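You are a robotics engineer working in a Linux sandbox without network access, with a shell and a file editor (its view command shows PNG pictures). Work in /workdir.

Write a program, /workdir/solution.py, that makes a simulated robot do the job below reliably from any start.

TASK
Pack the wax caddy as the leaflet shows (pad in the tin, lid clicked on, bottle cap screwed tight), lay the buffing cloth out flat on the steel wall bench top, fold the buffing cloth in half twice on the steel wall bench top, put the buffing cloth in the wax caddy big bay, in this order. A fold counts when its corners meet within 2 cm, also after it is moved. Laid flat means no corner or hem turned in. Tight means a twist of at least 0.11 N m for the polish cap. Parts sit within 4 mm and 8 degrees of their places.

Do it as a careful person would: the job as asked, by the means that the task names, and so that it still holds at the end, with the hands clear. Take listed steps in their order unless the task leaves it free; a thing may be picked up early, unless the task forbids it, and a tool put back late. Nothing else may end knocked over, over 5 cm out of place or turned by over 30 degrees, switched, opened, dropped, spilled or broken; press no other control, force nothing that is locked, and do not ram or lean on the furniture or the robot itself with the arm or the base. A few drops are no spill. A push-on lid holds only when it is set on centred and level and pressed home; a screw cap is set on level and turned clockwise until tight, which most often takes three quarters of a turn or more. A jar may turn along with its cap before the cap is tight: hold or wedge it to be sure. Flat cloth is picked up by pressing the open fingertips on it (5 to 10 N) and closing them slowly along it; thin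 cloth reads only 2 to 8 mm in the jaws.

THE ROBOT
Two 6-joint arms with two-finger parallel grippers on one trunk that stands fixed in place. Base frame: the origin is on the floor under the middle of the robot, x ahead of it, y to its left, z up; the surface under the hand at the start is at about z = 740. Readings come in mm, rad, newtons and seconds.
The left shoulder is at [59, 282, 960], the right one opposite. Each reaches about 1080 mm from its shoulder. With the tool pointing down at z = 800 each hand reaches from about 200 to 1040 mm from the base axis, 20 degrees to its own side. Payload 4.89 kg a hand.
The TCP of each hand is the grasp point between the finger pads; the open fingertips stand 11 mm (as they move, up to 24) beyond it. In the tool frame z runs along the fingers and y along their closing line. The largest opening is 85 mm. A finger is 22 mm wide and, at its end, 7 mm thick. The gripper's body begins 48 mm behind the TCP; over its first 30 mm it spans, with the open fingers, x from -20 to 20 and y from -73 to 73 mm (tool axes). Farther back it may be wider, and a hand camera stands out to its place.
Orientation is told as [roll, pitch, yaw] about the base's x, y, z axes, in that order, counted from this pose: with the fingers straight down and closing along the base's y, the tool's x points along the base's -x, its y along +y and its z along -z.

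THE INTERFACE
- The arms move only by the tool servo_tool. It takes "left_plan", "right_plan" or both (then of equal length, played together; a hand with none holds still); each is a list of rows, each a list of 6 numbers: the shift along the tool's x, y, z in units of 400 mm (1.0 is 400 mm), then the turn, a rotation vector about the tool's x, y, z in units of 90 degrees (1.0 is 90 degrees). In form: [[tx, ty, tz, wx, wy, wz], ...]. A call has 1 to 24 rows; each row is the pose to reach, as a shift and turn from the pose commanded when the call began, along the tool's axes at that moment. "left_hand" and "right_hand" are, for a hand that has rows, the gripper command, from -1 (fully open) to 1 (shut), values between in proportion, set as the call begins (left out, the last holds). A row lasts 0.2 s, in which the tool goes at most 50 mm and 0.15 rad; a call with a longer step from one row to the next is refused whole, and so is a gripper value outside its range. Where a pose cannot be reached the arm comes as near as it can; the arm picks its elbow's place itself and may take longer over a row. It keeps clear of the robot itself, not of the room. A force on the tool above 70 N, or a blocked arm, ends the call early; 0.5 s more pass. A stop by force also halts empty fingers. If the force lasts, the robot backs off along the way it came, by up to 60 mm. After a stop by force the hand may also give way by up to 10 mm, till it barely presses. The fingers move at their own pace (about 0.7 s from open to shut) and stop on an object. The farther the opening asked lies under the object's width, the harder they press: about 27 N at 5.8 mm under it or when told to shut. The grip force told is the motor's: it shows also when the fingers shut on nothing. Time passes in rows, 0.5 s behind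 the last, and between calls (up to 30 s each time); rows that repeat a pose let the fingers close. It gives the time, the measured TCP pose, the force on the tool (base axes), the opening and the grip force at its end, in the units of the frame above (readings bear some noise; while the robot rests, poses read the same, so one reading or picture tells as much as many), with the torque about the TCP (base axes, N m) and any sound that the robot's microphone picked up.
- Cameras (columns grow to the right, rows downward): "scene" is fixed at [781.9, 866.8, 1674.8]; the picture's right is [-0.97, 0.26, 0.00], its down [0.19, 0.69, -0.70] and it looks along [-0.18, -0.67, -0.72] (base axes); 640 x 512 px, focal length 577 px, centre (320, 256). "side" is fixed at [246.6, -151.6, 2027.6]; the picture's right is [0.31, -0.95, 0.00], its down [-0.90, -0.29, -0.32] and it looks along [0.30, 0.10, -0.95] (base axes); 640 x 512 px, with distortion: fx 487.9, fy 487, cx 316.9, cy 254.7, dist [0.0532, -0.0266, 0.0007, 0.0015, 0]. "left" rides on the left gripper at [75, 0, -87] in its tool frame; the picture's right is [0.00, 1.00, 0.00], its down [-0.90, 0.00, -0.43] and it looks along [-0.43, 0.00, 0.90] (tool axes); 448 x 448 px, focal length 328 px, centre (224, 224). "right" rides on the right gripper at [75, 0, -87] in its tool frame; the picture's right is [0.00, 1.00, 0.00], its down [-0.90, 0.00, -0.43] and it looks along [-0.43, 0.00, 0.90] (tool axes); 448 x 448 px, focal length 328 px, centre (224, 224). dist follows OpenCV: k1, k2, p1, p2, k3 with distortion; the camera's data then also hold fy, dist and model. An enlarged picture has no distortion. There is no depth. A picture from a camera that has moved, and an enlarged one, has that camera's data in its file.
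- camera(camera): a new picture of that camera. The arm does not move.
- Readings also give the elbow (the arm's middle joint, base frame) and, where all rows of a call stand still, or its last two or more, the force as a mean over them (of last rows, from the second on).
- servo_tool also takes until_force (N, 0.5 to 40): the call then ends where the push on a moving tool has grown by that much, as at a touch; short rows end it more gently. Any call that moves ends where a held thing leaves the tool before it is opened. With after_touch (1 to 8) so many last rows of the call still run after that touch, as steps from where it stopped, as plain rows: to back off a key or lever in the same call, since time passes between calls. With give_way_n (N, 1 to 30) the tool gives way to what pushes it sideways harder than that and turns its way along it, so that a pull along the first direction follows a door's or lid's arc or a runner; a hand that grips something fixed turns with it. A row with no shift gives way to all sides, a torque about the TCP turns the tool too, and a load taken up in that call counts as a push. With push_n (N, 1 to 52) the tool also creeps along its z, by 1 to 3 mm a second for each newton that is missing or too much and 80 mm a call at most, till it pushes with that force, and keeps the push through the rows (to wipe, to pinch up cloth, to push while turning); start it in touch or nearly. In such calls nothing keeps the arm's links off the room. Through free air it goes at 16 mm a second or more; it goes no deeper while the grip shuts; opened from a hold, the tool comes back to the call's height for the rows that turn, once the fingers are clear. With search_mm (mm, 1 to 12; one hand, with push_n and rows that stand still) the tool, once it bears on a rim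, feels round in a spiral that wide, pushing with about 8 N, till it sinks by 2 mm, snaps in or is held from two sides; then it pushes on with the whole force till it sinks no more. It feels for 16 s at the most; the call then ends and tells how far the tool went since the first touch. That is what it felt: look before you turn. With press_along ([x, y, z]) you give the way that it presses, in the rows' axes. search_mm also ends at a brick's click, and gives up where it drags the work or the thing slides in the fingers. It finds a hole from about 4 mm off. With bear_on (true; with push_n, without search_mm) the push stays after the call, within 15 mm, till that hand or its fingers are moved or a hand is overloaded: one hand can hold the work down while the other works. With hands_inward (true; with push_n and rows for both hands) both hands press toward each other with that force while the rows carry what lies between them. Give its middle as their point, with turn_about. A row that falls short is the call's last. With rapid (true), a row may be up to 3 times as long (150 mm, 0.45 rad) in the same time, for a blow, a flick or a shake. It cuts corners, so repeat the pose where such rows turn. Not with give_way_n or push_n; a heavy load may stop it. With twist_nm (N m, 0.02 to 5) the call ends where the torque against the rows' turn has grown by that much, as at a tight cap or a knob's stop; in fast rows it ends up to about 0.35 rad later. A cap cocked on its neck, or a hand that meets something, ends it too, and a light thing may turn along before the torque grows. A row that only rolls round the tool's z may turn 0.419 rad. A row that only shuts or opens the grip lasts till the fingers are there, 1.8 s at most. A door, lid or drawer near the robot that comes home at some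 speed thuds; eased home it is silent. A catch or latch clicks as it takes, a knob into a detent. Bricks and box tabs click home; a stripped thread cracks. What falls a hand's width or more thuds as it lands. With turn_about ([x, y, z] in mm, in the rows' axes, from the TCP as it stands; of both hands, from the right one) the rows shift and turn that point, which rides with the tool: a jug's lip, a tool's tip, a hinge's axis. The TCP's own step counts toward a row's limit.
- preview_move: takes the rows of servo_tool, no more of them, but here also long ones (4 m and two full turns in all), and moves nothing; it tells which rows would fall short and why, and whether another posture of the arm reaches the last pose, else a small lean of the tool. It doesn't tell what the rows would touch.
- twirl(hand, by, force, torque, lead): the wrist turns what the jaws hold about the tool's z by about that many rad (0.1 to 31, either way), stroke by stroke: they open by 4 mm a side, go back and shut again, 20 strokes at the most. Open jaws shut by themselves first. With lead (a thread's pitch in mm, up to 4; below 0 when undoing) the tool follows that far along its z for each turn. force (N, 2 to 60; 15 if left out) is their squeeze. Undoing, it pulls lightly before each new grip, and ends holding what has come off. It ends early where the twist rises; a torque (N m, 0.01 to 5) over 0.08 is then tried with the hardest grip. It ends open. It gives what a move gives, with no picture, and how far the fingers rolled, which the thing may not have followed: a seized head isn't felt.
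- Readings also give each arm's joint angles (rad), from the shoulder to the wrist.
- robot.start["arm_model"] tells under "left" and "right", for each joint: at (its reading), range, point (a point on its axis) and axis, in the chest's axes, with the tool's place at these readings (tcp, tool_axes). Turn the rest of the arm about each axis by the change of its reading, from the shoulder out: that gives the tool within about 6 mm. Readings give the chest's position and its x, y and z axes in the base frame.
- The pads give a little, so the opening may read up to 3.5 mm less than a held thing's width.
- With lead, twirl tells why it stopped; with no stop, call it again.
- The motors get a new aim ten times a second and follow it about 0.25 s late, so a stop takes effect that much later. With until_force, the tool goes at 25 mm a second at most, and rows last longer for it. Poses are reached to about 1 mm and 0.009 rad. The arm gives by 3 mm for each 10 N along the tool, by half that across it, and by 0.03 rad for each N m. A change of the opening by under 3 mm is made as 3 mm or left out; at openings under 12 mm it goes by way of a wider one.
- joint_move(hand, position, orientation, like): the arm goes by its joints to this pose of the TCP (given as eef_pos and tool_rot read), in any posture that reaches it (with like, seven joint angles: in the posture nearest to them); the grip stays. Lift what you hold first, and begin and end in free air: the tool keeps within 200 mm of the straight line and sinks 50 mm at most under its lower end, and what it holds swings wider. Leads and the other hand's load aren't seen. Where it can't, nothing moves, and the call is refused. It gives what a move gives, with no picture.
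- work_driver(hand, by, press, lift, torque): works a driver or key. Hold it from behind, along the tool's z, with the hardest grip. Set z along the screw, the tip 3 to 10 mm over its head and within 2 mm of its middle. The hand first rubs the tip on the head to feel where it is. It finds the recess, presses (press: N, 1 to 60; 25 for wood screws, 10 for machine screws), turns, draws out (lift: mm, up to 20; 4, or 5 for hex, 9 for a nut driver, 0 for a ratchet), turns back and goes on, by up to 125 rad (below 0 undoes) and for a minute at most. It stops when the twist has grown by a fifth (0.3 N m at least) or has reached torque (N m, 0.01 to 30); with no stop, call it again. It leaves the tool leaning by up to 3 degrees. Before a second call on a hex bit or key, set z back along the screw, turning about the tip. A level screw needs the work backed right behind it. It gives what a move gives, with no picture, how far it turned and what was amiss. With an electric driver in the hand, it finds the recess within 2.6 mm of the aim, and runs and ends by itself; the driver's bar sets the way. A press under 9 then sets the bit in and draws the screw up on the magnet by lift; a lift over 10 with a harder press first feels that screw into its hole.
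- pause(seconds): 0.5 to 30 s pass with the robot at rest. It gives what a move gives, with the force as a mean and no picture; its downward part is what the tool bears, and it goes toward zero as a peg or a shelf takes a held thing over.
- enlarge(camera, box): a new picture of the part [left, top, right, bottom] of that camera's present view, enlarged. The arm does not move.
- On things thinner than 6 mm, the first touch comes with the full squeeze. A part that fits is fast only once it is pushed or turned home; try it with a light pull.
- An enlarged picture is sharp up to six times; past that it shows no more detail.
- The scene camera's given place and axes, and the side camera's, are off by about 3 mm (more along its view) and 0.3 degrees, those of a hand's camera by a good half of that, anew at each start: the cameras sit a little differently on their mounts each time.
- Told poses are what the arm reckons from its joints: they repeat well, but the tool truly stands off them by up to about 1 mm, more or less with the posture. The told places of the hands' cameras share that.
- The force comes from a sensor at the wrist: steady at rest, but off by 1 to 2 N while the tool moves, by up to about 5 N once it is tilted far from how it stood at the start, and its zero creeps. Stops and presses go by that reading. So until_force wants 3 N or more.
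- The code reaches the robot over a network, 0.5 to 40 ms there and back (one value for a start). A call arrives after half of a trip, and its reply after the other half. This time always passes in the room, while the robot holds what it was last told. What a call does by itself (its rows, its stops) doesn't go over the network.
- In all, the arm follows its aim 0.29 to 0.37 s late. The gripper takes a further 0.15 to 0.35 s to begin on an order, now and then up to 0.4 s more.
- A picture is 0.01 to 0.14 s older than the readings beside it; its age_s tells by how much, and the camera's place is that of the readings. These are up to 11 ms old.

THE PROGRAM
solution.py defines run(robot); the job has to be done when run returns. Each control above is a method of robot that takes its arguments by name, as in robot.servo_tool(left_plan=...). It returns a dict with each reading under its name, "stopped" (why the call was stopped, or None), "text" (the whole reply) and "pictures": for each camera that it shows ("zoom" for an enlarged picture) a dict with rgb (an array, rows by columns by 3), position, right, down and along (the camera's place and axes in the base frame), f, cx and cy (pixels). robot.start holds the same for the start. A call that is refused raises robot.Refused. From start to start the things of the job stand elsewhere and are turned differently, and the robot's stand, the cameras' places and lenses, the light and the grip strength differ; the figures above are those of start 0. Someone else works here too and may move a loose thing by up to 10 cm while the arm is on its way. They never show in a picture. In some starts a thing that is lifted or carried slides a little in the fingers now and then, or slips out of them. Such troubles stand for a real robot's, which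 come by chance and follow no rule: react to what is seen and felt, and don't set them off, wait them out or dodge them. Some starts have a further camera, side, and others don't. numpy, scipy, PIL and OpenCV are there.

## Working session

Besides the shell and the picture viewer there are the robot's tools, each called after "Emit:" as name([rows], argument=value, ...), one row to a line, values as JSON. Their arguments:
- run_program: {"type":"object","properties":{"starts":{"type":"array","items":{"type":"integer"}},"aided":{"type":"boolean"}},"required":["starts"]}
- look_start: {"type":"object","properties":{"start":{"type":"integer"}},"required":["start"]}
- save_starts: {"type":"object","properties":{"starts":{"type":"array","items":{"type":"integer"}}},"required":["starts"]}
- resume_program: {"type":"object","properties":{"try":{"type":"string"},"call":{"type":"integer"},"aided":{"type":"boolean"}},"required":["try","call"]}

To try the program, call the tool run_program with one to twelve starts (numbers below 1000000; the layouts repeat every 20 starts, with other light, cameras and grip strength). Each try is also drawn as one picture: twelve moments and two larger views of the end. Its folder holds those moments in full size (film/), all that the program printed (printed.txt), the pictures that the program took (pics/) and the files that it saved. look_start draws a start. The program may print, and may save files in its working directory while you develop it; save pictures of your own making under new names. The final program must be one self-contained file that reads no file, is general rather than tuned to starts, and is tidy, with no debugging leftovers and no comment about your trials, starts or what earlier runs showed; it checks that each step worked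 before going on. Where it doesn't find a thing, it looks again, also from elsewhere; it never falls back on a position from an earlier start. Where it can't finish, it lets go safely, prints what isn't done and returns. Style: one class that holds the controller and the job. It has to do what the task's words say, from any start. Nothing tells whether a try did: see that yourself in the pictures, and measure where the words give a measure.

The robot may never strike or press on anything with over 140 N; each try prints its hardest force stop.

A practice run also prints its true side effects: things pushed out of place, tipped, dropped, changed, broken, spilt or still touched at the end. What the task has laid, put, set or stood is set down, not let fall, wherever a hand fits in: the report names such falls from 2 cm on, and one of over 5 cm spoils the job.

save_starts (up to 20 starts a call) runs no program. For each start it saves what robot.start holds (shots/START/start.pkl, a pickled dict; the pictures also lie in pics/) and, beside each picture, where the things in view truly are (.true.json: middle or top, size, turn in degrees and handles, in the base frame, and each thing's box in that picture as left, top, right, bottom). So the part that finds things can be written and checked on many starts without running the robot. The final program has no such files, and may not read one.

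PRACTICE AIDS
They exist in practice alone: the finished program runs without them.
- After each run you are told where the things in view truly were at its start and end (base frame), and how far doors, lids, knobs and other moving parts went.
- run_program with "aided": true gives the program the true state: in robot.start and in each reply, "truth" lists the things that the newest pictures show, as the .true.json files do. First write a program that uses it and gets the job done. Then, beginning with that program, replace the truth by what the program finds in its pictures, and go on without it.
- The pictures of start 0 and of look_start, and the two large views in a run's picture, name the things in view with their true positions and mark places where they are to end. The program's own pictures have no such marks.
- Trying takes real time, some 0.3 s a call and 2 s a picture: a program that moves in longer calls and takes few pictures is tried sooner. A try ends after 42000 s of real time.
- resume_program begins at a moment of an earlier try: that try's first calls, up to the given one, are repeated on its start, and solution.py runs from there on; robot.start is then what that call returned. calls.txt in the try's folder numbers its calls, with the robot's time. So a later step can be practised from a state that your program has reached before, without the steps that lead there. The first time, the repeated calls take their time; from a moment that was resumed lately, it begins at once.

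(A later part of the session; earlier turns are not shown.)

Emit:
run_program(starts=[100,101,102,103,104,105,106,107,108,109,110,111], aided=true)

```text
start 100: the program ran to its end; ended at 604 s after 393 calls; force stops 0; side effects: none; picture: runs/056_start100/film.png
truly, at the start (base frame, mm): paste wax tin middle [597.0, 390.0, 759.0], turned 129.0 degrees; polish bottle middle [530.0, 265.0, 784.0], turned 117.0 degrees; detail brush middle [672.0, 163.0, 778.0], turned -102.0 degrees; applicator pad middle [622.0, -25.0, 748.0], turned 128.0 degrees; wax tin lid middle [555.0, 167.0, 752.0], turned 110.0 degrees; polish cap middle [729.0, 4.0, 748.0], turned -41.0 degrees; buffing cloth middle [817.0, 313.0, 755.0], its own corners [[843.0, 354.0, 741.0], [905.0, 299.0, 758.0], [734.0, 218.0, 742.0], [780.0, 389.0, 741.0]], 30% lying open; steel wall bench top top [680.0, -45.0, 740.0], turned -90.0 degrees; wax caddy big bay top [691.0, -380.0, 744.0], turned -90.0 degrees; wax caddy middle [730.0, -380.0, 755.0], turned -90.0 degrees; leaflet middle [936.0, -19.0, 873.0], turned -93.0 degrees
truly, at the end (base frame, mm): paste wax tin middle [839.0, -313.0, 763.0], turned -72.0 degrees; polish bottle middle [839.0, -390.0, 788.0], turned 96.0 degrees; detail brush middle [838.0, -455.0, 782.0], turned -101.0 degrees; applicator pad middle [838.0, -313.0, 786.0], turned -73.0 degrees; wax tin lid middle [839.0, -313.0, 786.0], turned -174.0 degrees; polish cap middle [839.0, -390.0, 831.0], turned -6.0 degrees; buffing cloth middle [687.0, -379.0, 750.0], its own corners [[613.0, -308.0, 746.0], [615.0, -311.0, 745.0], [616.0, -313.0, 752.0], [619.0, -305.0, 750.0]], 25% lying open; steel wall bench top top [680.0, -45.0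, 740.0], turned -90.0 degrees; wax caddy big bay top [691.0, -379.0, 744.0], turned -90.0 degrees

start 101: the program ran to its end; ended at 599 s after 408 calls; force stops 0; side effects: none; picture: runs/056_start101/film.png
truly, at the start (base frame, mm): paste wax tin middle [470.0, 152.0, 759.0], turned 173.0 degrees; polish bottle middle [583.0, 319.0, 784.0], turned 53.0 degrees; detail brush middle [505.0, 300.0, 778.0], turned 169.0 degrees; applicator pad middle [590.0, 191.0, 748.0], turned -29.0 degrees; wax tin lid middle [423.0, 361.0, 752.0], turned -121.0 degrees; polish cap middle [430.0, 280.0, 748.0], turned -138.0 degrees; buffing cloth middle [786.0, 321.0, 756.0], its own corners [[857.0, 378.0, 741.0], [867.0, 270.0, 757.0], [672.0, 303.0, 741.0], [789.0, 418.0, 741.0]], 31% lying open; steel wall bench top top [630.0, -45.0, 740.0], turned -90.0 degrees; wax caddy big bay top [641.0, -380.0, 744.0], turned -90.0 degrees; leaflet middle [900.0, -16.0, 873.0], turned -89.0 degrees; wax caddy middle [680.0, -380.0, 755.0], turned -90.0 degrees
truly, at the end (base frame, mm): paste wax tin middle [791.0, -314.0, 763.0], turned -51.0 degrees; polish bottle middle [791.0, -390.0, 788.0], turned 30.0 degrees; detail brush middle [791.0, -455.0, 782.0], turned 168.0 degrees; applicator pad middle [790.0, -316.0, 786.0], turned 84.0 degrees; wax tin lid middle [791.0, -314.0, 786.0], turned 16.0 degrees; polish cap middle [791.0, -390.0, 831.0], turned -162.0 degrees; buffing cloth middle [639.0, -379.0, 750.0], its own corners [[567.0, -307.0, 745.0], [570.0, -316.0, 754.0], [573.0, -306.0, 754.0], [569.0, -307.0, 747.0]], 25% lying open; steel wall bench top top [630.0, -45.0, 740.0], turned -90.0 degrees; wax caddy big bay top [641.0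, -380.0, 744.0], turned -90.0 degrees; wing nut middle [560.0, 770.0, 750.0], turned -90.0 degrees; wax caddy middle [680.0, -380.0, 755.0], turned -90.0 degrees

start 102: the program ran to its end; ended at 600 s after 406 calls; force stops 0; side effects: none; picture: runs/056_start102/film.png
truly, at the start (base frame, mm): paste wax tin middle [665.0, 128.0, 759.0], turned -11.0 degrees; polish bottle middle [497.0, 400.0, 784.0], turned 56.0 degrees; detail brush middle [474.0, 272.0, 778.0], turned 120.0 degrees; applicator pad middle [567.0, -28.0, 748.0], turned 129.0 degrees; wax tin lid middle [533.0, 161.0, 752.0], turned -38.0 degrees; polish cap middle [607.0, 279.0, 748.0], turned -63.0 degrees; buffing cloth middle [801.0, 382.0, 755.0], its own corners [[849.0, 439.0, 741.0], [905.0, 378.0, 760.0], [717.0, 321.0, 742.0], [752.0, 449.0, 741.0]], 30% lying open; steel wall bench top top [680.0, 5.0, 740.0], turned -90.0 degrees; wax caddy big bay top [691.0, -330.0, 744.0], turned -90.0 degrees; wax caddy middle [730.0, -330.0, 755.0], turned -90.0 degrees
truly, at the end (base frame, mm): paste wax tin middle [841.0, -255.0, 763.0], turned 124.0 degrees; polish bottle middle [843.0, -333.0, 788.0], turned 40.0 degrees; detail brush middle [843.0, -400.0, 782.0], turned 123.0 degrees; applicator pad middle [842.0, -254.0, 786.0], turned -95.0 degrees; wax tin lid middle [841.0, -255.0, 786.0], turned 101.0 degrees; polish cap middle [843.0, -333.0, 831.0], turned -38.0 degrees; buffing cloth middle [690.0, -318.0, 751.0], its own corners [[616.0, -248.0, 746.0], [616.0, -248.0, 745.0], [619.0, -259.0, 757.0], [620.0, -246.0, 750.0]], 25% lying open; steel wall bench top top [680.0, 5.0, 740.0], turned -90.0 degrees; wax caddy big bay top [693.0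, -326.0, 744.0], turned -89.0 degrees

start 103: the program ran to its end; ended at 633 s after 407 calls; force stops 0; side effects: none; picture: runs/056_start103/film.png
truly, at the start (base frame, mm): paste wax tin middle [344.0, -13.0, 759.0], turned -151.0 degrees; polish bottle middle [374.0, 242.0, 784.0], turned -1.0 degrees; detail brush middle [645.0, 124.0, 778.0], turned -98.0 degrees; applicator pad middle [719.0, 142.0, 748.0], turned -101.0 degrees; wax tin lid middle [513.0, -6.0, 752.0], turned -98.0 degrees; polish cap middle [614.0, 341.0, 748.0], turned 8.0 degrees; buffing cloth middle [750.0, 306.0, 755.0], its own corners [[789.0, 347.0, 741.0], [849.0, 297.0, 753.0], [647.0, 235.0, 741.0], [713.0, 392.0, 741.0]], 32% lying open; steel wall bench top top [630.0, -45.0, 740.0], turned -90.0 degrees; wax caddy big bay top [641.0, -380.0, 744.0], turned -90.0 degrees; wax caddy middle [680.0, -380.0, 755.0], turned -90.0 degrees
truly, at the end (base frame, mm): paste wax tin middle [795.0, -310.0, 763.0], turned -12.0 degrees; polish bottle middle [793.0, -389.0, 788.0], turned -27.0 degrees; detail brush middle [794.0, -455.0, 782.0], turned -98.0 degrees; applicator pad middle [796.0, -311.0, 786.0], turned 50.0 degrees; wax tin lid middle [795.0, -310.0, 786.0], turned 37.0 degrees; polish cap middle [793.0, -389.0, 831.0], turned 21.0 degrees; buffing cloth middle [650.0, -372.0, 750.0], its own corners [[582.0, -296.0, 747.0], [584.0, -296.0, 745.0], [582.0, -308.0, 754.0], [589.0, -293.0, 751.0]], 25% lying open; steel wall bench top top [630.0, -45.0, 740.0], turned -90.0 degrees; wax caddy big bay top [644.0, -379.0, 744.0], turned -90.0 degrees; wing nut middle [560.0, 770.0, 750.0], turned -90.0 degrees; wax caddy middle [683.0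, -379.0, 755.0], turned -90.0 degrees

start 104: the program ran to its end; ended at 592 s after 379 calls; force stops 0; side effects: none; picture: runs/056_start104/film.png
truly, at the start (base frame, mm): paste wax tin middle [478.0, 35.0, 759.0], turned 59.0 degrees; polish bottle middle [514.0, 334.0, 784.0], turned -104.0 degrees; detail brush middle [409.0, 270.0, 778.0], turned 115.0 degrees; applicator pad middle [410.0, 118.0, 748.0], turned 113.0 degrees; wax tin lid middle [658.0, 84.0, 752.0], turned -117.0 degrees; polish cap middle [560.0, 126.0, 748.0], turned -124.0 degrees; buffing cloth middle [687.0, 382.0, 754.0], its own corners [[722.0, 429.0, 741.0], [790.0, 377.0, 753.0], [604.0, 307.0, 741.0], [634.0, 451.0, 741.0]], 33% lying open; steel wall bench top top [580.0, 5.0, 740.0], turned -90.0 degrees; wax caddy big bay top [591.0, -330.0, 744.0], turned -90.0 degrees; wax caddy middle [630.0, -330.0, 755.0], turned -90.0 degrees; leaflet middle [857.0, 51.0, 873.0], turned -92.0 degrees
truly, at the end (base frame, mm): paste wax tin middle [744.0, -257.0, 763.0], turned -168.0 degrees; polish bottle middle [744.0, -337.0, 788.0], turned -122.0 degrees; detail brush middle [744.0, -403.0, 782.0], turned 116.0 degrees; applicator pad middle [745.0, -256.0, 786.0], turned -137.0 degrees; wax tin lid middle [744.0, -257.0, 786.0], turned 12.0 degrees; polish cap middle [744.0, -337.0, 831.0], turned -88.0 degrees; buffing cloth middle [601.0, -318.0, 750.0], its own corners [[536.0, -241.0, 746.0], [538.0, -242.0, 745.0], [532.0, -249.0, 750.0], [536.0, -241.0, 748.0]], 24% lying open; steel wall bench top top [580.0, 5.0, 740.0], turned -90.0 degrees; wax caddy big bay top [594.0, -327.0, 744.0], turned -90.0 degrees; wax caddy middle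 [633.0, -327.0, 755.0], turned -90.0 degrees; wing nut middle [510.0, 820.0, 750.0], turned -90.0 degrees

start 105: the program ran to its end; ended at 618 s after 405 calls; force stops 0; side effects: none; picture: runs/056_start105/film.png
truly, at the start (base frame, mm): paste wax tin middle [663.0, 386.0, 759.0], turned -168.0 degrees; polish bottle middle [537.0, 373.0, 784.0], turned -19.0 degrees; detail brush middle [593.0, 313.0, 778.0], turned -116.0 degrees; applicator pad middle [796.0, -22.0, 748.0], turned -65.0 degrees; wax tin lid middle [595.0, 28.0, 752.0], turned -163.0 degrees; polish cap middle [459.0, 127.0, 748.0], turned 60.0 degrees; buffing cloth middle [824.0, 311.0, 757.0], its own corners [[868.0, 378.0, 741.0], [912.0, 296.0, 753.0], [723.0, 238.0, 742.0], [807.0, 396.0, 741.0]], 31% lying open; steel wall bench top top [680.0, -45.0, 740.0], turned -90.0 degrees; wax caddy big bay top [691.0, -380.0, 744.0], turned -90.0 degrees
truly, at the end (base frame, mm): paste wax tin middle [838.0, -312.0, 763.0], turned -34.0 degrees; polish bottle middle [840.0, -390.0, 788.0], turned -41.0 degrees; detail brush middle [839.0, -454.0, 782.0], turned -115.0 degrees; applicator pad middle [837.0, -313.0, 786.0], turned 70.0 degrees; wax tin lid middle [838.0, -312.0, 786.0], turned -27.0 degrees; polish cap middle [840.0, -390.0, 831.0], turned 95.0 degrees; buffing cloth middle [691.0, -373.0, 750.0], its own corners [[613.0, -304.0, 746.0], [624.0, -312.0, 752.0], [624.0, -299.0, 748.0], [616.0, -304.0, 748.0]], 25% lying open; steel wall bench top top [680.0, -45.0, 740.0], turned -90.0 degrees; wax caddy big bay top [691.0, -380.0, 744.0], turned -90.0 degrees; wing nut middle [610.0, 770.0, 750.0], turned -90.0 degrees

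start 106: the program ran to its end; ended at 648 s after 416 calls; force stops 0; side effects: none; picture: runs/056_start106/film.png
truly, at the start (base frame, mm): paste wax tin middle [650.0, -6.0, 759.0], turned -145.0 degrees; polish bottle middle [304.0, 206.0, 784.0], turned -78.0 degrees; detail brush middle [589.0, 395.0, 778.0], turned 1.0 degrees; applicator pad middle [488.0, 105.0, 748.0], turned -40.0 degrees; wax tin lid middle [442.0, 279.0, 752.0], turned -15.0 degrees; polish cap middle [374.0, 361.0, 748.0], turned -137.0 degrees; buffing cloth middle [724.0, 301.0, 754.0], its own corners [[763.0, 344.0, 741.0], [825.0, 285.0, 763.0], [630.0, 220.0, 742.0], [684.0, 373.0, 741.0]], 31% lying open; steel wall bench top top [580.0, -45.0, 740.0], turned -90.0 degrees; wax caddy big bay top [591.0, -380.0, 744.0], turned -90.0 degrees; wax caddy middle [630.0, -380.0, 755.0], turned -90.0 degrees; leaflet middle [871.0, -34.0, 873.0], turned -91.0 degrees
truly, at the end (base frame, mm): paste wax tin middle [744.0, -314.0, 763.0], turned -11.0 degrees; polish bottle middle [743.0, -392.0, 788.0], turned -91.0 degrees; detail brush middle [743.0, -458.0, 782.0], turned 11.0 degrees; applicator pad middle [743.0, -315.0, 786.0], turned 101.0 degrees; wax tin lid middle [744.0, -314.0, 786.0], turned 124.0 degrees; polish cap middle [743.0, -392.0, 831.0], turned -93.0 degrees; buffing cloth middle [458.0, 16.0, 744.0], its own corners [[589.0, 97.0, 746.0], [528.0, -60.0, 741.0], [326.0, -135.0, 741.0], [321.0, 156.0, 741.0]], 82% lying open; steel wall bench top top [580.0, -45.0, 740.0], turned -90.0 degrees; wax caddy big bay top [593.0, -382.0, 744.0], turned -90.0 degrees; wing nut middle [510.0, 770.0, 750.0], turned -90.0 degrees; wax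 caddy middle [632.0, -382.0, 755.0], turned -90.0 degrees; tall head nut middle [510.0, 830.0, 754.0], turned -90.0 degrees; air cleaner lid middle [590.0, 800.0, 746.0], turned -90.0 degrees

start 107: the program ran to its end; ended at 676 s after 450 calls; force stops 0; side effects: none; picture: runs/056_start107/film.png
truly, at the start (base frame, mm): paste wax tin middle [640.0, -124.0, 759.0], turned -176.0 degrees; polish bottle middle [434.0, 161.0, 784.0], turned 38.0 degrees; detail brush middle [603.0, 236.0, 778.0], turned -127.0 degrees; applicator pad middle [781.0, 42.0, 748.0], turned -166.0 degrees; wax tin lid middle [576.0, 116.0, 752.0], turned 156.0 degrees; polish cap middle [687.0, 273.0, 748.0], turned 59.0 degrees; buffing cloth middle [803.0, 330.0, 756.0], its own corners [[896.0, 383.0, 741.0], [886.0, 275.0, 755.0], [696.0, 309.0, 742.0], [802.0, 412.0, 741.0]], 31% lying open; steel wall bench top top [730.0, -95.0, 740.0], turned -90.0 degrees; wax caddy big bay top [741.0, -430.0, 744.0], turned -90.0 degrees; wax caddy middle [780.0, -430.0, 755.0], turned -90.0 degrees
truly, at the end (base frame, mm): paste wax tin middle [888.0, -360.0, 763.0], turned -35.0 degrees; polish bottle middle [888.0, -440.0, 788.0], turned 66.0 degrees; detail brush middle [888.0, -505.0, 782.0], turned -126.0 degrees; applicator pad middle [886.0, -360.0, 786.0], turned -33.0 degrees; wax tin lid middle [888.0, -360.0, 786.0], turned -83.0 degrees; polish cap middle [888.0, -440.0, 831.0], turned 161.0 degrees; buffing cloth middle [732.0, -428.0, 750.0], its own corners [[654.0, -364.0, 748.0], [660.0, -370.0, 753.0], [662.0, -358.0, 749.0], [653.0, -364.0, 750.0]], 25% lying open; steel wall bench top top [730.0, -95.0, 740.0], turned -90.0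 degrees; wax caddy big bay top [740.0, -430.0, 744.0], turned -90.0 degrees

start 108: the program ran to its end; ended at 694 s after 503 calls; force stops 0; side effects: none; picture: runs/056_start108/film.png
truly, at the start (base frame, mm): paste wax tin middle [434.0, 392.0, 759.0], turned -81.0 degrees; polish bottle middle [491.0, 96.0, 784.0], turned 167.0 degrees; detail brush middle [313.0, 238.0, 778.0], turned 140.0 degrees; applicator pad middle [411.0, 183.0, 748.0], turned 99.0 degrees; wax tin lid middle [619.0, 190.0, 752.0], turned -25.0 degrees; polish cap middle [449.0, 531.0, 748.0], turned 170.0 degrees; buffing cloth middle [703.0, 472.0, 756.0], its own corners [[739.0, 510.0, 741.0], [790.0, 442.0, 757.0], [601.0, 416.0, 741.0], [704.0, 565.0, 741.0]], 31% lying open; steel wall bench top top [580.0, 55.0, 740.0], turned -90.0 degrees; wax caddy big bay top [591.0, -280.0, 744.0], turned -90.0 degrees; wax caddy middle [630.0, -280.0, 755.0], turned -90.0 degrees; leaflet middle [828.0, 82.0, 873.0], turned -85.0 degrees
truly, at the end (base frame, mm): paste wax tin middle [740.0, -214.0, 763.0], turned 57.0 degrees; polish bottle middle [742.0, -291.0, 788.0], turned 153.0 degrees; detail brush middle [741.0, -356.0, 782.0], turned 141.0 degrees; applicator pad middle [740.0, -215.0, 786.0], turned 170.0 degrees; wax tin lid middle [740.0, -214.0, 786.0], turned 125.0 degrees; polish cap middle [742.0, -291.0, 831.0], turned -149.0 degrees; buffing cloth middle [483.0, 103.0, 743.0], its own corners [[589.0, 228.0, 764.0], [633.0, -40.0, 743.0], [335.0, -40.0, 741.0], [338.0, 251.0, 742.0]], 92% lying open; steel wall bench top top [580.0, 55.0, 740.0], turned -90.0 degrees; wax caddy big bay top [591.0, -280.0, 744.0], turned -90.0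 degrees; wax caddy middle [630.0, -280.0, 755.0], turned -90.0 degrees

start 109: the program ran to its end; ended at 599 s after 378 calls; force stops 0; side effects: none; picture: runs/056_start109/film.png
truly, at the start (base frame, mm): paste wax tin middle [349.0, 9.0, 759.0], turned -133.0 degrees; polish bottle middle [599.0, 415.0, 784.0], turned -73.0 degrees; detail brush middle [533.0, 104.0, 778.0], turned 96.0 degrees; applicator pad middle [615.0, 2.0, 748.0], turned 41.0 degrees; wax tin lid middle [465.0, -93.0, 752.0], turned 160.0 degrees; polish cap middle [410.0, 306.0, 748.0], turned 168.0 degrees; buffing cloth middle [750.0, 256.0, 756.0], its own corners [[792.0, 294.0, 741.0], [835.0, 230.0, 764.0], [659.0, 217.0, 742.0], [714.0, 344.0, 741.0]], 30% lying open; steel wall bench top top [630.0, -95.0, 740.0], turned -90.0 degrees; wax caddy big bay top [641.0, -430.0, 744.0], turned -90.0 degrees; leaflet middle [883.0, -51.0, 873.0], turned -100.0 degrees; wax caddy middle [680.0, -430.0, 755.0], turned -90.0 degrees
truly, at the end (base frame, mm): paste wax tin middle [791.0, -362.0, 763.0], turned 3.0 degrees; polish bottle middle [793.0, -441.0, 788.0], turned -77.0 degrees; detail brush middle [791.0, -505.0, 782.0], turned 98.0 degrees; applicator pad middle [791.0, -362.0, 786.0], turned 176.0 degrees; wax tin lid middle [791.0, -362.0, 786.0], turned -64.0 degrees; polish cap middle [793.0, -441.0, 831.0], turned -140.0 degrees; buffing cloth middle [420.0, 5.0, 745.0], its own corners [[562.0, 153.0, 745.0], [278.0, 124.0, 741.0], [314.0, -143.0, 765.0], [541.0, -125.0, 749.0]], 81% lying open; steel wall bench top top [630.0, -95.0, 740.0], turned -90.0 degrees; wax caddy big bay top [642.0, -430.0, 744.0], turned -90.0 degrees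; wing nut middle [560.0, 720.0, 750.0], turned -90.0 degrees; tall head nut middle [560.0, 780.0, 754.0], turned -90.0 degrees; wax caddy middle [681.0, -430.0, 755.0], turned -90.0 degrees; air cleaner lid middle [640.0, 750.0, 746.0], turned -90.0 degrees

start 110: the program ran to its end; ended at 719 s after 436 calls; force stops 0; side effects: none; picture: runs/056_start110/film.png
truly, at the start (base frame, mm): paste wax tin middle [609.0, -40.0, 759.0], turned -131.0 degrees; polish bottle middle [535.0, 363.0, 784.0], turned 156.0 degrees; detail brush middle [593.0, 415.0, 778.0], turned -92.0 degrees; applicator pad middle [482.0, 114.0, 748.0], turned 45.0 degrees; wax tin lid middle [302.0, 46.0, 752.0], turned 41.0 degrees; polish cap middle [406.0, 316.0, 748.0], turned -37.0 degrees; buffing cloth middle [716.0, 343.0, 755.0], its own corners [[739.0, 416.0, 741.0], [818.0, 358.0, 762.0], [643.0, 236.0, 741.0], [666.0, 417.0, 741.0]], 31% lying open; steel wall bench top top [580.0, -45.0, 740.0], turned -90.0 degrees; wax caddy big bay top [591.0, -380.0, 744.0], turned -90.0 degrees; wax caddy middle [630.0, -380.0, 755.0], turned -90.0 degrees
truly, at the end (base frame, mm): paste wax tin middle [739.0, -315.0, 763.0], turned 21.0 degrees; polish bottle middle [736.0, -392.0, 788.0], turned 131.0 degrees; detail brush middle [735.0, -456.0, 782.0], turned -93.0 degrees; applicator pad middle [738.0, -316.0, 786.0], turned -169.0 degrees; wax tin lid middle [739.0, -315.0, 786.0], turned 170.0 degrees; polish cap middle [736.0, -392.0, 831.0], turned 3.0 degrees; buffing cloth middle [586.0, -375.0, 750.0], its own corners [[515.0, -301.0, 751.0], [514.0, -302.0, 745.0], [523.0, -306.0, 750.0], [531.0, -293.0, 751.0]], 25% lying open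; steel wall bench top top [580.0, -45.0, 740.0], turned -90.0 degrees; wax caddy big bay top [588.0, -378.0, 744.0], turned -91.0 degrees; wing nut middle [510.0, 770.0, 750.0], turned -90.0 degrees; wax caddy middle [627.0, -379.0, 755.0], turned -91.0 degrees; tall head nut middle [510.0, 830.0, 754.0], turned -90.0 degrees; air cleaner lid middle [590.0, 800.0, 746.0], turned -90.0 degrees

start 111: the program ran to its end; ended at 578 s after 378 calls; force stops 0; side effects: none; picture: runs/056_start111/film.png
truly, at the start (base frame, mm): paste wax tin middle [334.0, -31.0, 759.0], turned 72.0 degrees; polish bottle middle [607.0, 299.0, 784.0], turned 144.0 degrees; detail brush middle [581.0, 75.0, 778.0], turned -4.0 degrees; applicator pad middle [545.0, 184.0, 748.0], turned -79.0 degrees; wax tin lid middle [553.0, -80.0, 752.0], turned -115.0 degrees; polish cap middle [669.0, -173.0, 748.0], turned 77.0 degrees; buffing cloth middle [779.0, 193.0, 754.0], its own corners [[812.0, 232.0, 741.0], [882.0, 193.0, 748.0], [680.0, 126.0, 741.0], [755.0, 281.0, 741.0]], 30% lying open; steel wall bench top top [630.0, -145.0, 740.0], turned -90.0 degrees; wax caddy big bay top [641.0, -480.0, 744.0], turned -90.0 degrees; wax caddy middle [680.0, -480.0, 755.0], turned -90.0 degrees; leaflet middle [897.0, -100.0, 873.0], turned -98.0 degrees
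truly, at the end (base frame, mm): paste wax tin middle [792.0, -414.0, 763.0], turned -152.0 degrees; polish bottle middle [790.0, -490.0, 788.0], turned 91.0 degrees; detail brush middle [792.0, -555.0, 782.0], turned -6.0 degrees; applicator pad middle [792.0, -415.0, 786.0], turned 41.0 degrees; wax tin lid middle [792.0, -414.0, 786.0], turned 20.0 degrees; polish cap middle [790.0, -490.0, 831.0], turned 80.0 degrees; buffing cloth middle [645.0, -475.0, 750.0], its own corners [[573.0, -405.0, 746.0], [577.0, -404.0, 745.0], [572.0, -415.0, 750.0], [577.0, -400.0, 749.0]], 25% lying open; steel wall bench top top [630.0, -145.0, 740.0], turned -90.0 degrees; wax caddy big bay top [642.0, -480.0, 744.0], turned -90.0 degrees; wing nut middle [560.0, 670.0, 750.0], turned -90.0 degrees; tall head nut middle [560.0, 730.0, 754.0], turned -90.0 degrees; air cleaner lid middle [640.0, 700.0, 746.0], turned -90.0 degrees; wax caddy middle [681.0, -480.0, 755.0], turned -90.0 degrees; dipstick middle [741.0, 724.0, 794.0], turned -90.0 degrees; pleated element middle [640.0, 790.0, 758.0], turned -90.0 degrees
```

```bash
cd /workdir && for k in 100 101 102 103 104 105 106 107 108 109 110 111; do echo "== $k"; grep -E "PACKED|FAILED|DONE|REFOLD|GAUGE|UNCURL|SHORT|!STOP" runs/056_start$k/log.txt | cut -c1-170; done
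```

```text
== 100
[1508 341.9] PACKED
[2993 501.7] GAUGE p70 size [296.  297.4] spread 415 [[696, 163, 741], [705, -131, 741], [411, -139, 741], [406, 153, 741]] mid [[551.9, 158.6], [408.7, 7.4], [558.2, -13
[3675 569.3] GAUGE p81 size [154.1 152.2] spread 13 [[633, 123, 741], [635, 117, 741], [631, 122, 751], [639, 116, 750]] mid [[562.5, 118.1], [489.8, 37.7], [570.5, -32.1
[4048 601.6] GAUGE p84 size [156.1 156.4] spread 9 [[613, -308, 746], [615, -311, 745], [616, -313, 752], [619, -305, 750]] mid [[687.2, -309.0], [612.4, -384.2], [694.4,
[4048 601.6] DONE
== 101
[1094 248.7]   !STOP ['insert', 'pack', 'pack_caddy', 'run', '<module>'] stopped in row 2 (right hand): it sank and bears again, or is held from two sides; the commanded 
[1536 336.6] PACKED
[3007 497.8] GAUGE p75 size [296.9 297.4] spread 416 [[732, -124, 741], [435, -138, 743], [430, 158, 741], [724, 161, 741]] mid [[576.6, 161.0], [431.4, 10.7], [582.7, -1
[3750 567.8] GAUGE p86 size [150.7 152.9] spread 11 [[635, 116, 741], [630, 119, 750], [635, 115, 749], [634, 119, 744]] mid [[561.4, 116.4], [490.3, 38.6], [569.4, -32.6
[4085 597.2] GAUGE p89 size [153.  153.5] spread 13 [[567, -307, 745], [570, -316, 754], [573, -306, 754], [569, -307, 747]] mid [[644.1, -307.7], [569.0, -381.7], [643.5
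[4085 597.2] DONE
== 102
[ 277  66.7]   !STOP ['insert', 'pack', 'pack_caddy', 'run', '<module>'] stopped in row 2 (right hand): it sank and bears again, or is held from two sides; the commanded 
[ 538 130.9]   !STOP ['insert', 'pack', 'pack_caddy', 'run', '<module>'] stopped in row 2 (right hand): it sank and bears again, or is held from two sides; the commanded 
[1049 249.3]   !STOP ['insert', 'pack', 'pack_caddy', 'run', '<module>'] stopped in row 2 (right hand): it sank and bears again, or is held from two sides; the commanded 
[1482 338.8] PACKED
[3021 499.3] GAUGE p75 size [299.1 299.6] spread 415 [[707, 195, 741], [697, -100, 741], [401, -85, 743], [417, 206, 744]] mid [[561.6, 201.2], [406.8, 60.7], [549.0, -94
[3738 569.7] GAUGE p86 size [153.6 156.7] spread 15 [[641, 133, 741], [643, 128, 741], [634, 137, 749], [647, 132, 743]] mid [[573.0, 133.8], [498.6, 55.1], [576.3, -18.2
[4037 598.5] GAUGE p89 size [154.5 155.4] spread 17 [[616, -248, 746], [616, -248, 745], [619, -259, 757], [620, -246, 750]] mid [[691.0, -245.0], [617.7, -323.1], [694.3
[4037 598.5] DONE
== 103
[1587 367.2] PACKED
[3181 533.1] GAUGE p78 size [298.1 296.9] spread 414 [[695, 160, 742], [681, -133, 742], [395, -115, 753], [405, 175, 743]] mid [[550.4, 168.2], [395.7, 28.8], [535.7, -1
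[3933 601.7] GAUGE p89 size [153.  153.4] spread 15 [[633, 115, 743], [635, 112, 741], [629, 116, 749], [642, 109, 745]] mid [[566.8, 111.0], [494.2, 33.0], [571.1, -39.0
[4224 631.4] GAUGE p92 size [152.9 155.5] spread 17 [[582, -296, 747], [584, -296, 745], [582, -308, 754], [589, -293, 751]] mid [[656.8, -301.4], [577.5, -371.3], [655.1
[4224 631.4] DONE
== 104
[ 625 152.8]   !STOP ['insert', 'pack', 'pack_caddy', 'run', '<module>'] stopped in row 2 (right hand): it sank and bears again, or is held from two sides; the commanded 
[1052 254.9]   !STOP ['insert', 'pack', 'pack_caddy', 'run', '<module>'] stopped in row 2 (right hand): it sank and bears again, or is held from two sides; the commanded 
[1388 325.4] PACKED
[2783 483.9] GAUGE p71 size [299.9 300.7] spread 416 [[652, 210, 741], [654, -86, 744], [359, -85, 741], [359, 207, 742]] mid [[505.4, 210.6], [357.0, 62.1], [506.8, -86.
[3621 559.9] GAUGE p82 size [150.9 154.6] spread 13 [[612, 128, 742], [613, 125, 741], [603, 132, 746], [615, 128, 744]] mid [[542.5, 126.9], [469.9, 49.0], [547.3, -22.4
[3959 590.2] GAUGE p85 size [154.1 151.8] spread 10 [[536, -241, 746], [538, -242, 745], [532, -249, 750], [536, -241, 748]] mid [[611.0, -246.2], [529.0, -314.4], [605.0
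[3959 590.2] DONE
== 105
[1433 352.8] PACKED
[2937 514.1] GAUGE p73 size [299.5 300.4] spread 415 [[704, -139, 741], [410, -142, 742], [404, 147, 741], [700, 155, 743]] mid [[552.6, 153.4], [406.7, 2.4], [557.3, -14
[3757 586.0] GAUGE p84 size [154.  153.7] spread 15 [[626, 123, 742], [632, 122, 748], [640, 119, 742], [627, 125, 743]] mid [[563.3, 116.3], [497.6, 29.2], [581.6, -35.4
[4066 616.2] GAUGE p87 size [159.6 155.7] spread 15 [[613, -304, 746], [624, -312, 752], [624, -299, 748], [616, -304, 748]] mid [[691.5, -299.5], [617.2, -377.4], [690.8
[4066 616.2] DONE
== 106
[1518 332.0] PACKED
[4281 645.8] FAILED Unfinished('dev time limit') Traceback (most recent call last):
    s.stow_cloth(s.fold_cloth()); s.log('DONE')
== 107
[1891 426.2] PACKED
[3239 571.0] GAUGE p102 size [299.4 297.7] spread 413 [[625, -131, 741], [335, -132, 743], [334, 157, 741], [630, 157, 743]] mid [[483.0, 161.0], [334.8, 13.4], [479.2, -
[4020 641.6] GAUGE p113 size [154.9 154.7] spread 15 [[629, 118, 743], [637, 119, 750], [643, 116, 743], [630, 123, 746]] mid [[564.2, 112.8], [501.0, 26.2], [584.2, -37.
[4305 673.2] GAUGE p116 size [157.7 156.7] spread 13 [[654, -364, 748], [660, -370, 753], [662, -358, 749], [653, -364, 750]] mid [[728.6, -354.0], [657.6, -436.2], [739.
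[4305 673.2] DONE
== 108
[1357 327.0] PACKED
[2774 490.0] UNCURL [575.7 245.3]
[3080 535.9] UNCURL [658.2 249.8]
[3238 571.8] UNCURL [661.8 255.2]
[4054 692.6] FAILED Unfinished('dev time limit') Traceback (most recent call last):
    s.stow_cloth(s.fold_cloth()); s.log('DONE')
== 109
[1520 334.4] PACKED
[2865 468.5]   !STOP ['fly', 'view_cloth', 'flatten', 'fold_cloth']  ["left hand out of reach, approached as far as the arm can: row 2 (row 2: the arm would meet the robo
[2891 476.2]   !STOP ['fly', 'touch', 'pinch', 'take_hem']  ['right hand out of reach, approached as far as the arm can: row 9 (row 9: the arm would meet the other arm; s
[2908 481.6]   !STOP ['fly', 'view_cloth', 'flatten', 'fold_cloth']  ["left hand out of reach, approached as far as the arm can: row 2 (row 2: the arm would meet the robo
[2936 489.4]   !STOP ['fly', 'touch', 'pinch', 'take_hem']  ['right hand out of reach, approached as far as the arm can: row 9 (row 9: the arm would meet the other arm; s
[2953 494.8]   !STOP ['fly', 'view_cloth', 'flatten', 'fold_cloth']  ["left hand out of reach, approached as far as the arm can: row 2 (row 2: the arm would meet the robo
[4008 597.0] FAILED Unfinished('dev time limit') Traceback (most recent call last):
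    s.stow_cloth(s.fold_cloth()); s.log('DONE')
== 110
[1484 350.4]   !STOP ['insert', 'pack', 'pack_caddy', 'run', '<module>'] stopped in row 2 (right hand): it sank and bears again, or is held from two sides; the commanded 
[1906 447.6] PACKED
[3267 609.5] GAUGE p82 size [299.9 299.5] spread 416 [[661, 146, 745], [645, -148, 743], [351, -130, 741], [365, 160, 741]] mid [[513.4, 155.5], [357.0, 14.9], [497.6, -1
[4033 685.1] GAUGE p93 size [157.2 158.9] spread 20 [[595, 128, 747], [598, 125, 741], [599, 122, 747], [611, 116, 744]] mid [[533.5, 121.6], [460.0, 37.6], [540.9, -33.6
[4290 717.1] GAUGE p96 size [161.2 160.3] spread 20 [[515, -301, 751], [514, -302, 745], [523, -306, 750], [531, -293, 751]] mid [[593.7, -303.6], [511.0, -376.5], [586.4
[4290 717.1] DONE
== 111
[1104 252.6]   !STOP ['insert', 'pack', 'pack_caddy', 'run', '<module>'] stopped in row 2 (right hand): it sank and bears again, or is held from two sides; the commanded 
[1443 322.7] PACKED
[2831 478.8] GAUGE p67 size [296.6 298.4] spread 414 [[662, 156, 741], [670, -132, 742], [376, -133, 741], [375, 159, 742]] mid [[518.2, 162.8], [375.4, 12.7], [523.5, -1
[3508 546.4] GAUGE p78 size [152.5 154.2] spread 25 [[619, 125, 741], [627, 109, 741], [611, 128, 745], [626, 121, 743]] mid [[554.3, 119.4], [484.8, 35.7], [569.8, -32.3
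[3839 576.2] GAUGE p81 size [155.1 156.6] spread 16 [[573, -405, 746], [577, -404, 745], [572, -415, 750], [577, -400, 749]] mid [[650.7, -402.8], [570.5, -475.8], [651.2
[3839 576.2] DONE
```

```bash
cd /workdir && cat fl.py; for k in 106 108 109; do echo "== $k"; sed -n '/PACKED/,$p' runs/056_start$k/log.txt | grep -E "VIEW|flat\?|HOIST|SPREAD|HAUL|UNCURL|FLING|EDGE|taut|trailed|trial|blocked" | cut -c1-190 | sed -E 's/\[[0-9. -]+,[0-9. -]+,[0-9. -]+\] F\[[^]]*\]//g'; done
```

```text
"""python3 fl.py run starts: one line per flatten round"""
import re,sys,numpy as np
for k in sys.argv[2:]:
    out=[]
    for l in open(f'runs/{sys.argv[1]}_start{k}/log.txt'):
        x=l.split('] ',1)[-1].strip()
        if x.startswith('VAR'): print('==',k,x)
        elif x.startswith('VIEW'):
            if out: print(*out)
            out=[x.split(' [[')[0][5:]]
        elif x.startswith('spots'):
            v=[float(a) for a in re.findall(r'-?\d+\.?\d*',x)]
            out.append('D%d t%d'%(np.hypot(v[0]-v[3],v[1]-v[4]),np.degrees(np.arctan2(v[1]-v[4],v[0]-v[3]))-90) if len(v)>5 else '')
        elif re.match('shut|trial|lifted|taut',x): out.append(x.split(' |')[0].replace('shut','s').replace('trial','t').replace('lifted','l')+':'+'/'.join(re.findall(r' o([\d.]+ g\d+)',x)).replace(' ','')+(' STOP' if 'stopped' in x else ''))
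        elif re.match('pair|HOIST|HAUL|SPREAD|FLING|EDGE|TURN|slip|GAUGE|blocked|trailed|flat|REFOLD|DONE|FAILED|UNTUCK|SMOOTH',x): out.append(x.split(' [')[0].split(' |')[0][:40].replace('pair ','| '))
    print(*out)
== 106
[1555 342.1] VIEW p43 0.305 0.31 795.0 0.5T3 4.1 6.9 7.1 8.3T1 [[763, 344, 741], [825, 285, 763], [630, 220, 742], [684, 373, 741]]
[1555 342.1] HOIST [682.8 373.5] 0.5
[1637 351.6] trial | l  o2.4 g35.8  
[1657 353.1] trial | l  o2.4 g36.2  
[1822 364.2] trailed [0.7 0.7] | l  o2.4 g36.5  
[1878 375.7] VIEW p48 0.344 0.35 801.0 1.1T3 4.3T1 6.5 6.6 [[641, 93, 741], [484, -51, 750], [622, 96, 741], [728, 168, 741]]
[1878 375.7] SPREAD
[1960 386.0] trial | l  o2.4 g35.9 | r  o1.9 g35.6  
[1978 387.7] trial | l  o2.4 g35.1 | r  o1.9 g35.5  
[2066 395.6] taut 323 | l  o2.4 g35.2 | r  o1.9 g36.0 stopped in row 17 (left hand): the force on the tool 
[2066 395.6] FLING
[2242 417.8] VIEW p53 0.623 0.62 780.0 0.3T2 0.6T3 4.5 4.8 9.3 [[685, -43, 741], [676, -112, 742], [534, -8, 741], [739, 197, 741]]
[2243 417.8] SPREAD
[2426 433.4] trial | l  o2.4 g35.8 | r  o2.4 g35.9  
[2458 435.1] trial | l  o2.4 g36.0 | r  o2.4 g35.3  
[2568 440.5] taut 213 | l  o2.4 g35.9 | r  o2.4 g36.2 stopped in row 6 (left hand): the force on the tool cha
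[2568 440.5] FLING
[2807 463.1] VIEW p58 0.792 0.79 768.0 0.5T2 0.6T3 4.9 5.4 6.4 [[574, 112, 741], [514, -83, 741], [339, -144, 741], [325, 146, 741]]
[2807 463.1] HAUL
[2917 481.2] VIEW p63 0.856 0.86 762.0 0.7T3 0.8T2 4.5 5.5 7.2 [[650, 120, 741], [593, -85, 741], [374, -122, 741], [413, 166, 742]]
[2918 481.2] SPREAD
[3071 495.0] trial | l  o2.4 g35.4 | r  o2.4 g36.1  
[3101 496.7] trial | l  o2.4 g35.9 | r  o2.4 g35.9  
[3182 501.6] taut 213 | l  o2.4 g35.6 | r  o2.4 g35.8 stopped in row 5 (left hand): the force on the tool ch
[3182 501.6] FLING
[3329 524.2] VIEW p68 0.830 0.83 761.0 0.8T3 0.8T2 4.6 5.2 5.8 [[572, 103, 741], [533, -61, 741], [332, -142, 741], [322, 148, 742]]
[3329 524.2] HAUL
[3418 542.9] VIEW p73 0.859 0.86 761.0 0.6T2 0.8T3 4.2 5.0 5.3 [[655, 98, 743], [613, -73, 741], [396, -136, 741], [408, 158, 742]]
[3418 542.9] SPREAD
[3532 557.1] trial | l  o2.9 g4.2 | r  o2.4 g35.6  
[3550 558.8] trial | l  o2.9 g3.9 | r  o2.4 g35.3  
[3603 563.5] taut 213 | l  o3.1 g4.0 | r  o2.4 g35.7 stopped in row 5 (right hand): the force on the tool cha
[3603 563.5] FLING
[3780 585.8] VIEW p78 0.796 0.8 762.0 0.4T2 0.6T3 4.7 5.2 6.0 [[576, 92, 741], [519, -67, 741], [334, -139, 741], [331, 156, 742]]
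[3780 585.8] HAUL
[3914 605.4] VIEW p83 0.860 0.86 760.0 0.5T2 0.7T3 3.3 4.5 4.6 [[649, 90, 744], [599, -72, 741], [375, -119, 741], [410, 170, 742]]
[3914 605.4] SPREAD
[4019 616.5] trial | l  o2.4 g36.0 | r  o2.4 g35.8  
[4038 618.3] trial | l  o2.4 g36.1 | r  o2.4 g35.8  
[4098 623.0] taut 213 | l  o2.4 g35.3 | r  o2.4 g36.1 stopped in row 5 (left hand): the force on the tool c
[4098 623.0] FLING
== 108
[1395 338.8] VIEW p50 0.301 0.31 804.0 0.4T3 4.7 6.7T1 11.4 [[739, 510, 741], [790, 442, 757], [601, 416, 741], [704, 565, 741]]
[1396 338.8] HOIST [702.3 563.5] 0.4
[1459 347.4] trial | l  o2.3 g28.0  
[1474 348.9] trial | l  o2.3 g28.3  
[1647 360.1] trailed [0.7 0.7] | l  o2.3 g28.0  
[1717 370.8] VIEW p55 0.393 0.41 796.0 0.5T3 1.3T1 4.6 5.4 [[579, 138, 741], [428, 44, 743], [598, 226, 741], [645, 284, 741]]
[1718 370.8] SPREAD
[1790 380.2] trial | l  o2.3 g27.6 | r  o2.3 g27.7  
[1807 381.8] trial | l  o2.3 g27.5 | r  o2.3 g27.5  
[1897 389.9] taut 355 | l  o2.3 g27.3 | r  o2.3 g27.7 stopped in row 17 (left hand): the force on the tool cha
[1897 389.9] FLING
[2073 413.6] VIEW p60 0.352 0.37 781.0 0.6T2 3.5T3 6.6 7.9 [[561, 97, 741], [659, -104, 753], [520, 126, 741], [675, 292, 741]]
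[2073 413.6] SPREAD
[2214 427.3] trial | l  o2.6 g6.8 | r  o2.6 g3.5  
[2231 428.9] trial | l  o2.6 g7.4 | r  o2.6 g3.2  
[2319 434.3] taut 198 | l  o2.6 g7.5 | r  o3.3 g4.7 stopped in row 6 (left hand): the force on the tool changed b
[2319 434.3] FLING
[2560 455.7] VIEW p65 0.776 0.79 771.0 0.6T3 0.9T1 1.5T2 3.9 8.6 [[487, 182, 741], [523, -49, 742], [269, -40, 741], [267, 250, 742]]
[2560 455.7] HAUL
[2680 473.1] VIEW p70 0.905 0.91 760.0 1.2T1 1.2T3 1.4T2 2.4 [[571, 190, 741], [608, -36, 742], [311, -31, 741], [326, 262, 742]]
[2680 473.1] flat? side 249 dent 1 ['34', '6', '6', '8']
[2680 473.1] HAUL
[2774 490.0] VIEW p75 0.922 0.93 759.0 0.7T3 0.7T1 1.0T2 2.1 [[538, 186, 741], [573, -40, 742], [275, -34, 741], [289, 263, 742]]
[2774 490.0] flat? side 249 dent 1 ['38', '5', '5', '5']
[2774 490.0] UNCURL [575.7 245.3]
[2887 503.8] trial | r  o1.3 g3.6  
[2968 518.1] VIEW p80 0.899 0.91 762.0 0.7T3 0.8T1 1.3T2 2.2 [[537, 187, 741], [573, -37, 742], [276, -25, 741], [303, 269, 742]]
[2968 518.1] HAUL
[3080 535.9] VIEW p85 0.921 0.93 758.0 0.8T3 1.1T1 1.2T2 2.0 [[621, 195, 741], [659, -33, 742], [361, -32, 741], [373, 264, 742]]
[3080 535.9] flat? side 251 dent -0 ['35', '7', '6', '7']
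[3080 535.9] UNCURL [658.2 249.8]
[3153 553.7] VIEW p90 0.928 0.93 758.0 1.1T3 1.3T1 1.8T2 2.0 [[544, 192, 741], [580, -36, 742], [282, -34, 741], [294, 264, 742]]
[3153 553.7] flat? side 251 dent 1 ['37', '7', '7', '6']
[3153 553.7] HAUL
[3238 571.8] VIEW p95 0.922 0.93 758.0 0.9T3 1.0T2 1.2T1 2.2 [[626, 202, 741], [665, -27, 742], [367, -29, 741], [378, 268, 742]]
[3238 571.8] flat? side 252 dent -0 ['33', '6', '5', '8']
[3238 571.8] UNCURL [661.8 255.2]
[3319 589.8] VIEW p100 0.930 0.94 758.0 0.6T3 1.0T1 1.5T2 1.8 [[549, 200, 741], [587, -29, 742], [289, -30, 741], [297, 267, 742]]
[3319 589.8] flat? side 251 dent -0 ['35', '6', '6', '6']
[3319 589.8] HAUL
[3400 607.6] VIEW p105 0.922 0.94 758.0 0.7T3 1.1T1 1.2T2 1.9 [[630, 208, 741], [670, -21, 742], [373, -22, 741], [383, 274, 742]]
[3400 607.6] flat? side 252 dent -0 ['34B', '6', '5', '6']
[3400 607.6] SPREAD
[3495 618.5] trial | l  o10.6 g25.4 | r  o2.3 g27.8  
[3560 632.6] VIEW p110 0.893 0.9 759.0 0.5T3 1.2T1 1.4T2 3.8 7.1 [[630, 198, 741], [675, -12, 742], [381, -23, 741], [389, 274, 742]]
[3560 632.6] SPREAD
[3707 646.6] trial | l  o2.0 g11.6 | r  o2.6 g3.2  
[3725 648.2] trial | l  o2.0 g11.5 | r  o2.6 g3.3  
[3782 652.3] taut 202 | l  o2.0 g25.1 | r  o3.3 g3.9 stopped in row 5 (left hand): the force on the tool chang
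[3782 652.3] FLING
[3950 675.1] VIEW p115 0.908 0.91 766.0 0.8T3 1.1T2 1.8T1 9.6T0 [[502, 221, 752], [550, -39, 744], [255, -36, 741], [258, 251, 742]]
[3950 675.1] flat? side 251 dent 8 ['62B', '3', '10', '12']
[3950 675.1] HAUL
== 109
[1552 344.3] VIEW p43 0.295 0.3 804.0 0.3T3 5.5 5.7 7.8 8.3T1 [[792, 294, 741], [835, 230, 764], [659, 217, 742], [714, 344, 741]]
[1553 344.3] HOIST [714.  346.6] 0.3
[1636 354.6] trial | l  o2.3 g29.2  
[1656 356.1] trial | l  o2.3 g29.1  
[1840 368.3] trailed [0.7 0.7] | l  o2.3 g29.3  
[1897 380.3] VIEW p48 0.310 0.32 784.0 0.4T1 1.1T3 3.6 4.2 7.3 [[603, 67, 741], [518, -75, 741], [619, 149, 741], [683, 179, 741]]
[1897 380.3] SPREAD
[2039 394.5] trial | l  o3.5 g11.2 | r  o2.3 g29.8  
[2114 408.8] VIEW p53 0.306 0.31 786.0 0.6T1 1.1T3 3.2 3.9 6.6 [[602, 64, 741], [517, -66, 742], [626, 147, 741], [682, 169, 741]]
[2114 408.8] SPREAD
[2300 422.9] trial | l  o2.7 g30.2 | r  o3.1 g4.5  
[2323 424.6] trial | l  o2.7 g30.1 | r  o3.1 g4.5  
[2490 433.1] taut 334 | l  o2.7 g30.3 | r  o2.7 g3.6 stopped in row 18 (left hand): the force on the tool c
[2490 433.1] FLING
[2882 473.1] VIEW p71 0.301 0.32 784.0 1.3T2 1.8 3.1T0 4.2 6.7 [[440, 533, 742], [410, 499, 742], [307, 285, 741], [327, 406, 742]]
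[2882 473.1] SPREAD
[2891 476.2] blocked | l  o36.3 g0.0 | r  o36.3 g0.0  
[2925 486.3] VIEW p76 0.303 0.32 784.0 1.6T2 1.7 3.1T0 3.8 6.2 [[440, 533, 742], [410, 499, 742], [307, 285, 741], [327, 406, 742]]
[2925 486.3] SPREAD
[2936 489.4] blocked | l  o35.9 g0.0 | r  o36.3 g0.1  
[2974 501.4] VIEW p81 0.303 0.32 784.0 1.3T2 1.5 3.2T0 4.0 6.3 [[440, 533, 742], [410, 499, 742], [307, 285, 741], [327, 406, 742]]
[2974 501.4] SPREAD
[3206 517.5] trial | l  o3.1 g10.6 | r  o2.3 g30.1  
[3225 519.2] trial | l  o3.1 g10.5 | r  o2.3 g29.4  
[3332 528.4] taut 332 | l  o2.7 g10.5 | r  o2.3 g29.8 stopped in row 17 (left hand): the force on the tool 
[3332 528.4] FLING
[3505 552.4] VIEW p86 0.372 0.39 768.0 0.4T1 0.8T2 4.4T0 5.1 5.2T3 [[666, 177, 744], [589, 44, 741], [702, -188, 741], [765, -20, 750]]
[3506 552.4] SPREAD
[3662 567.2] trial | l  o2.3 g22.5 | r  o3.1 g7.4  
[3690 569.0] trial | l  o2.3 g22.3 | r  o3.1 g7.5  
[3782 575.1] taut 206 | l  o2.3 g22.9 | r  o2.7 g27.4 stopped in row 8 (left hand): the force on the tool ch
[3782 575.1] FLING
```

```bash
cd /workdir && R=runs/056_start; python3 montage.py m1.png 5 330 ${R}106/p053* ${R}106/p058* ${R}106/p063* ${R}106/p068* ${R}106/p073* ${R}106/p078* ${R}106/p083* ${R}106/p084* ${R}106/p086* ${R}106/p088* ${R}108/p060* ${R}108/p065* ${R}108/p075* ${R}108/p105* ${R}108/p115* ${R}109/p053* ${R}109/p058* ${R}109/p071* ${R}109/p086* ${R}109/p091* 2>&1 | tail -3; cat montage.py | head -20; sed -n '/taut 334/,/VIEW p71/p' ${R}109/log.txt | cut -c1-220
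```

```text
    if w: ims=[cv2.resize(i,(w,int(i.shape[0]*w/i.shape[1])),interpolation=cv2.INTER_AREA if w<i.shape[1] else cv2.INTER_CUBIC) for i in ims]
                                   ^^^^^^^
AttributeError: 'NoneType' object has no attribute 'shape'
import sys,cv2,numpy as np
def montage(files,out,cols,w=None,labels=None):
    ims=[cv2.imread(f) if isinstance(f,str) else f for f in files]
    if w: ims=[cv2.resize(i,(w,int(i.shape[0]*w/i.shape[1])),interpolation=cv2.INTER_AREA if w<i.shape[1] else cv2.INTER_CUBIC) for i in ims]
    H=max(i.shape[0] for i in ims);W=max(i.shape[1] for i in ims)
    rows=(len(ims)+cols-1)//cols
    M=np.zeros((rows*H,cols*W,3),np.uint8)
    for k,i in enumerate(ims):
        r,c=divmod(k,cols); M[r*H:r*H+i.shape[0],c*W:c*W+i.shape[1]]=i
        l=labels[k] if labels else (files[k].split('/')[-1] if isinstance(files[k],str) else str(k))
        cv2.putText(M,str(l),(c*W+4,r*H+16),0,0.5,(0,0,0),3);cv2.putText(M,str(l),(c*W+4,r*H+16),0,0.5,(0,255,255),1)
    cv2.imwrite(out,M)
if __name__=='__main__':
    montage(sys.argv[4:],sys.argv[1],int(sys.argv[2]),int(sys.argv[3]) or None)
[2490 433.1] taut 334 | l [512.7, 176.6, 1089.5] F[0.0, -1.8, -0.4] o2.7 g30.3 | r [513.5, -156.9, 1090.4] F[-0.4, 2.6, -0.2] o2.7 g3.6 stopped in row 18 (left hand): the force on the tool changed by as muc 
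[2490 433.1] FLING
[2606 438.3] drawn | l [351.4, 173.7, 818.9] F[0.7, -1.7, -0.5] o2.7 g30.4 | r [352.7, -152.8, 818.8] F[-0.6, 1.7, -0.2] o2.7 g3.8  
[2846 462.6] survey [ 638. -428.] [ 753.4 -235.5  826.3  178.1] {}
[2865 468.5]   !STOP ['fly', 'view_cloth', 'flatten', 'fold_cloth']  ["left hand out of reach, approached as far as the arm can: row 2 (row 2: the arm would meet the robot's body; short by 31.0 mm and 0.07 rad)"]
[2882 473.1] VIEW p71 0.301 0.32 784.0 1.3T2 1.8 3.1T0 4.2 6.7 [[440, 533, 742], [410, 499, 742], [307, 285, 741], [327, 406, 742]]
```

```bash
cd /workdir && R=runs/056_start; F=""; for p in 106/p053 106/p058 106/p063 106/p068 106/p073 106/p078 106/p083 106/p084 106/p086 106/p088 108/p060 108/p065 108/p075 108/p105 108/p115 109/p053 109/p058 109/p071 109/p086 109/p091; do F="$F $(ls $R$p*.png)"; done; python3 montage.py m1.png 5 360 $F
```

```text
(no output)
```

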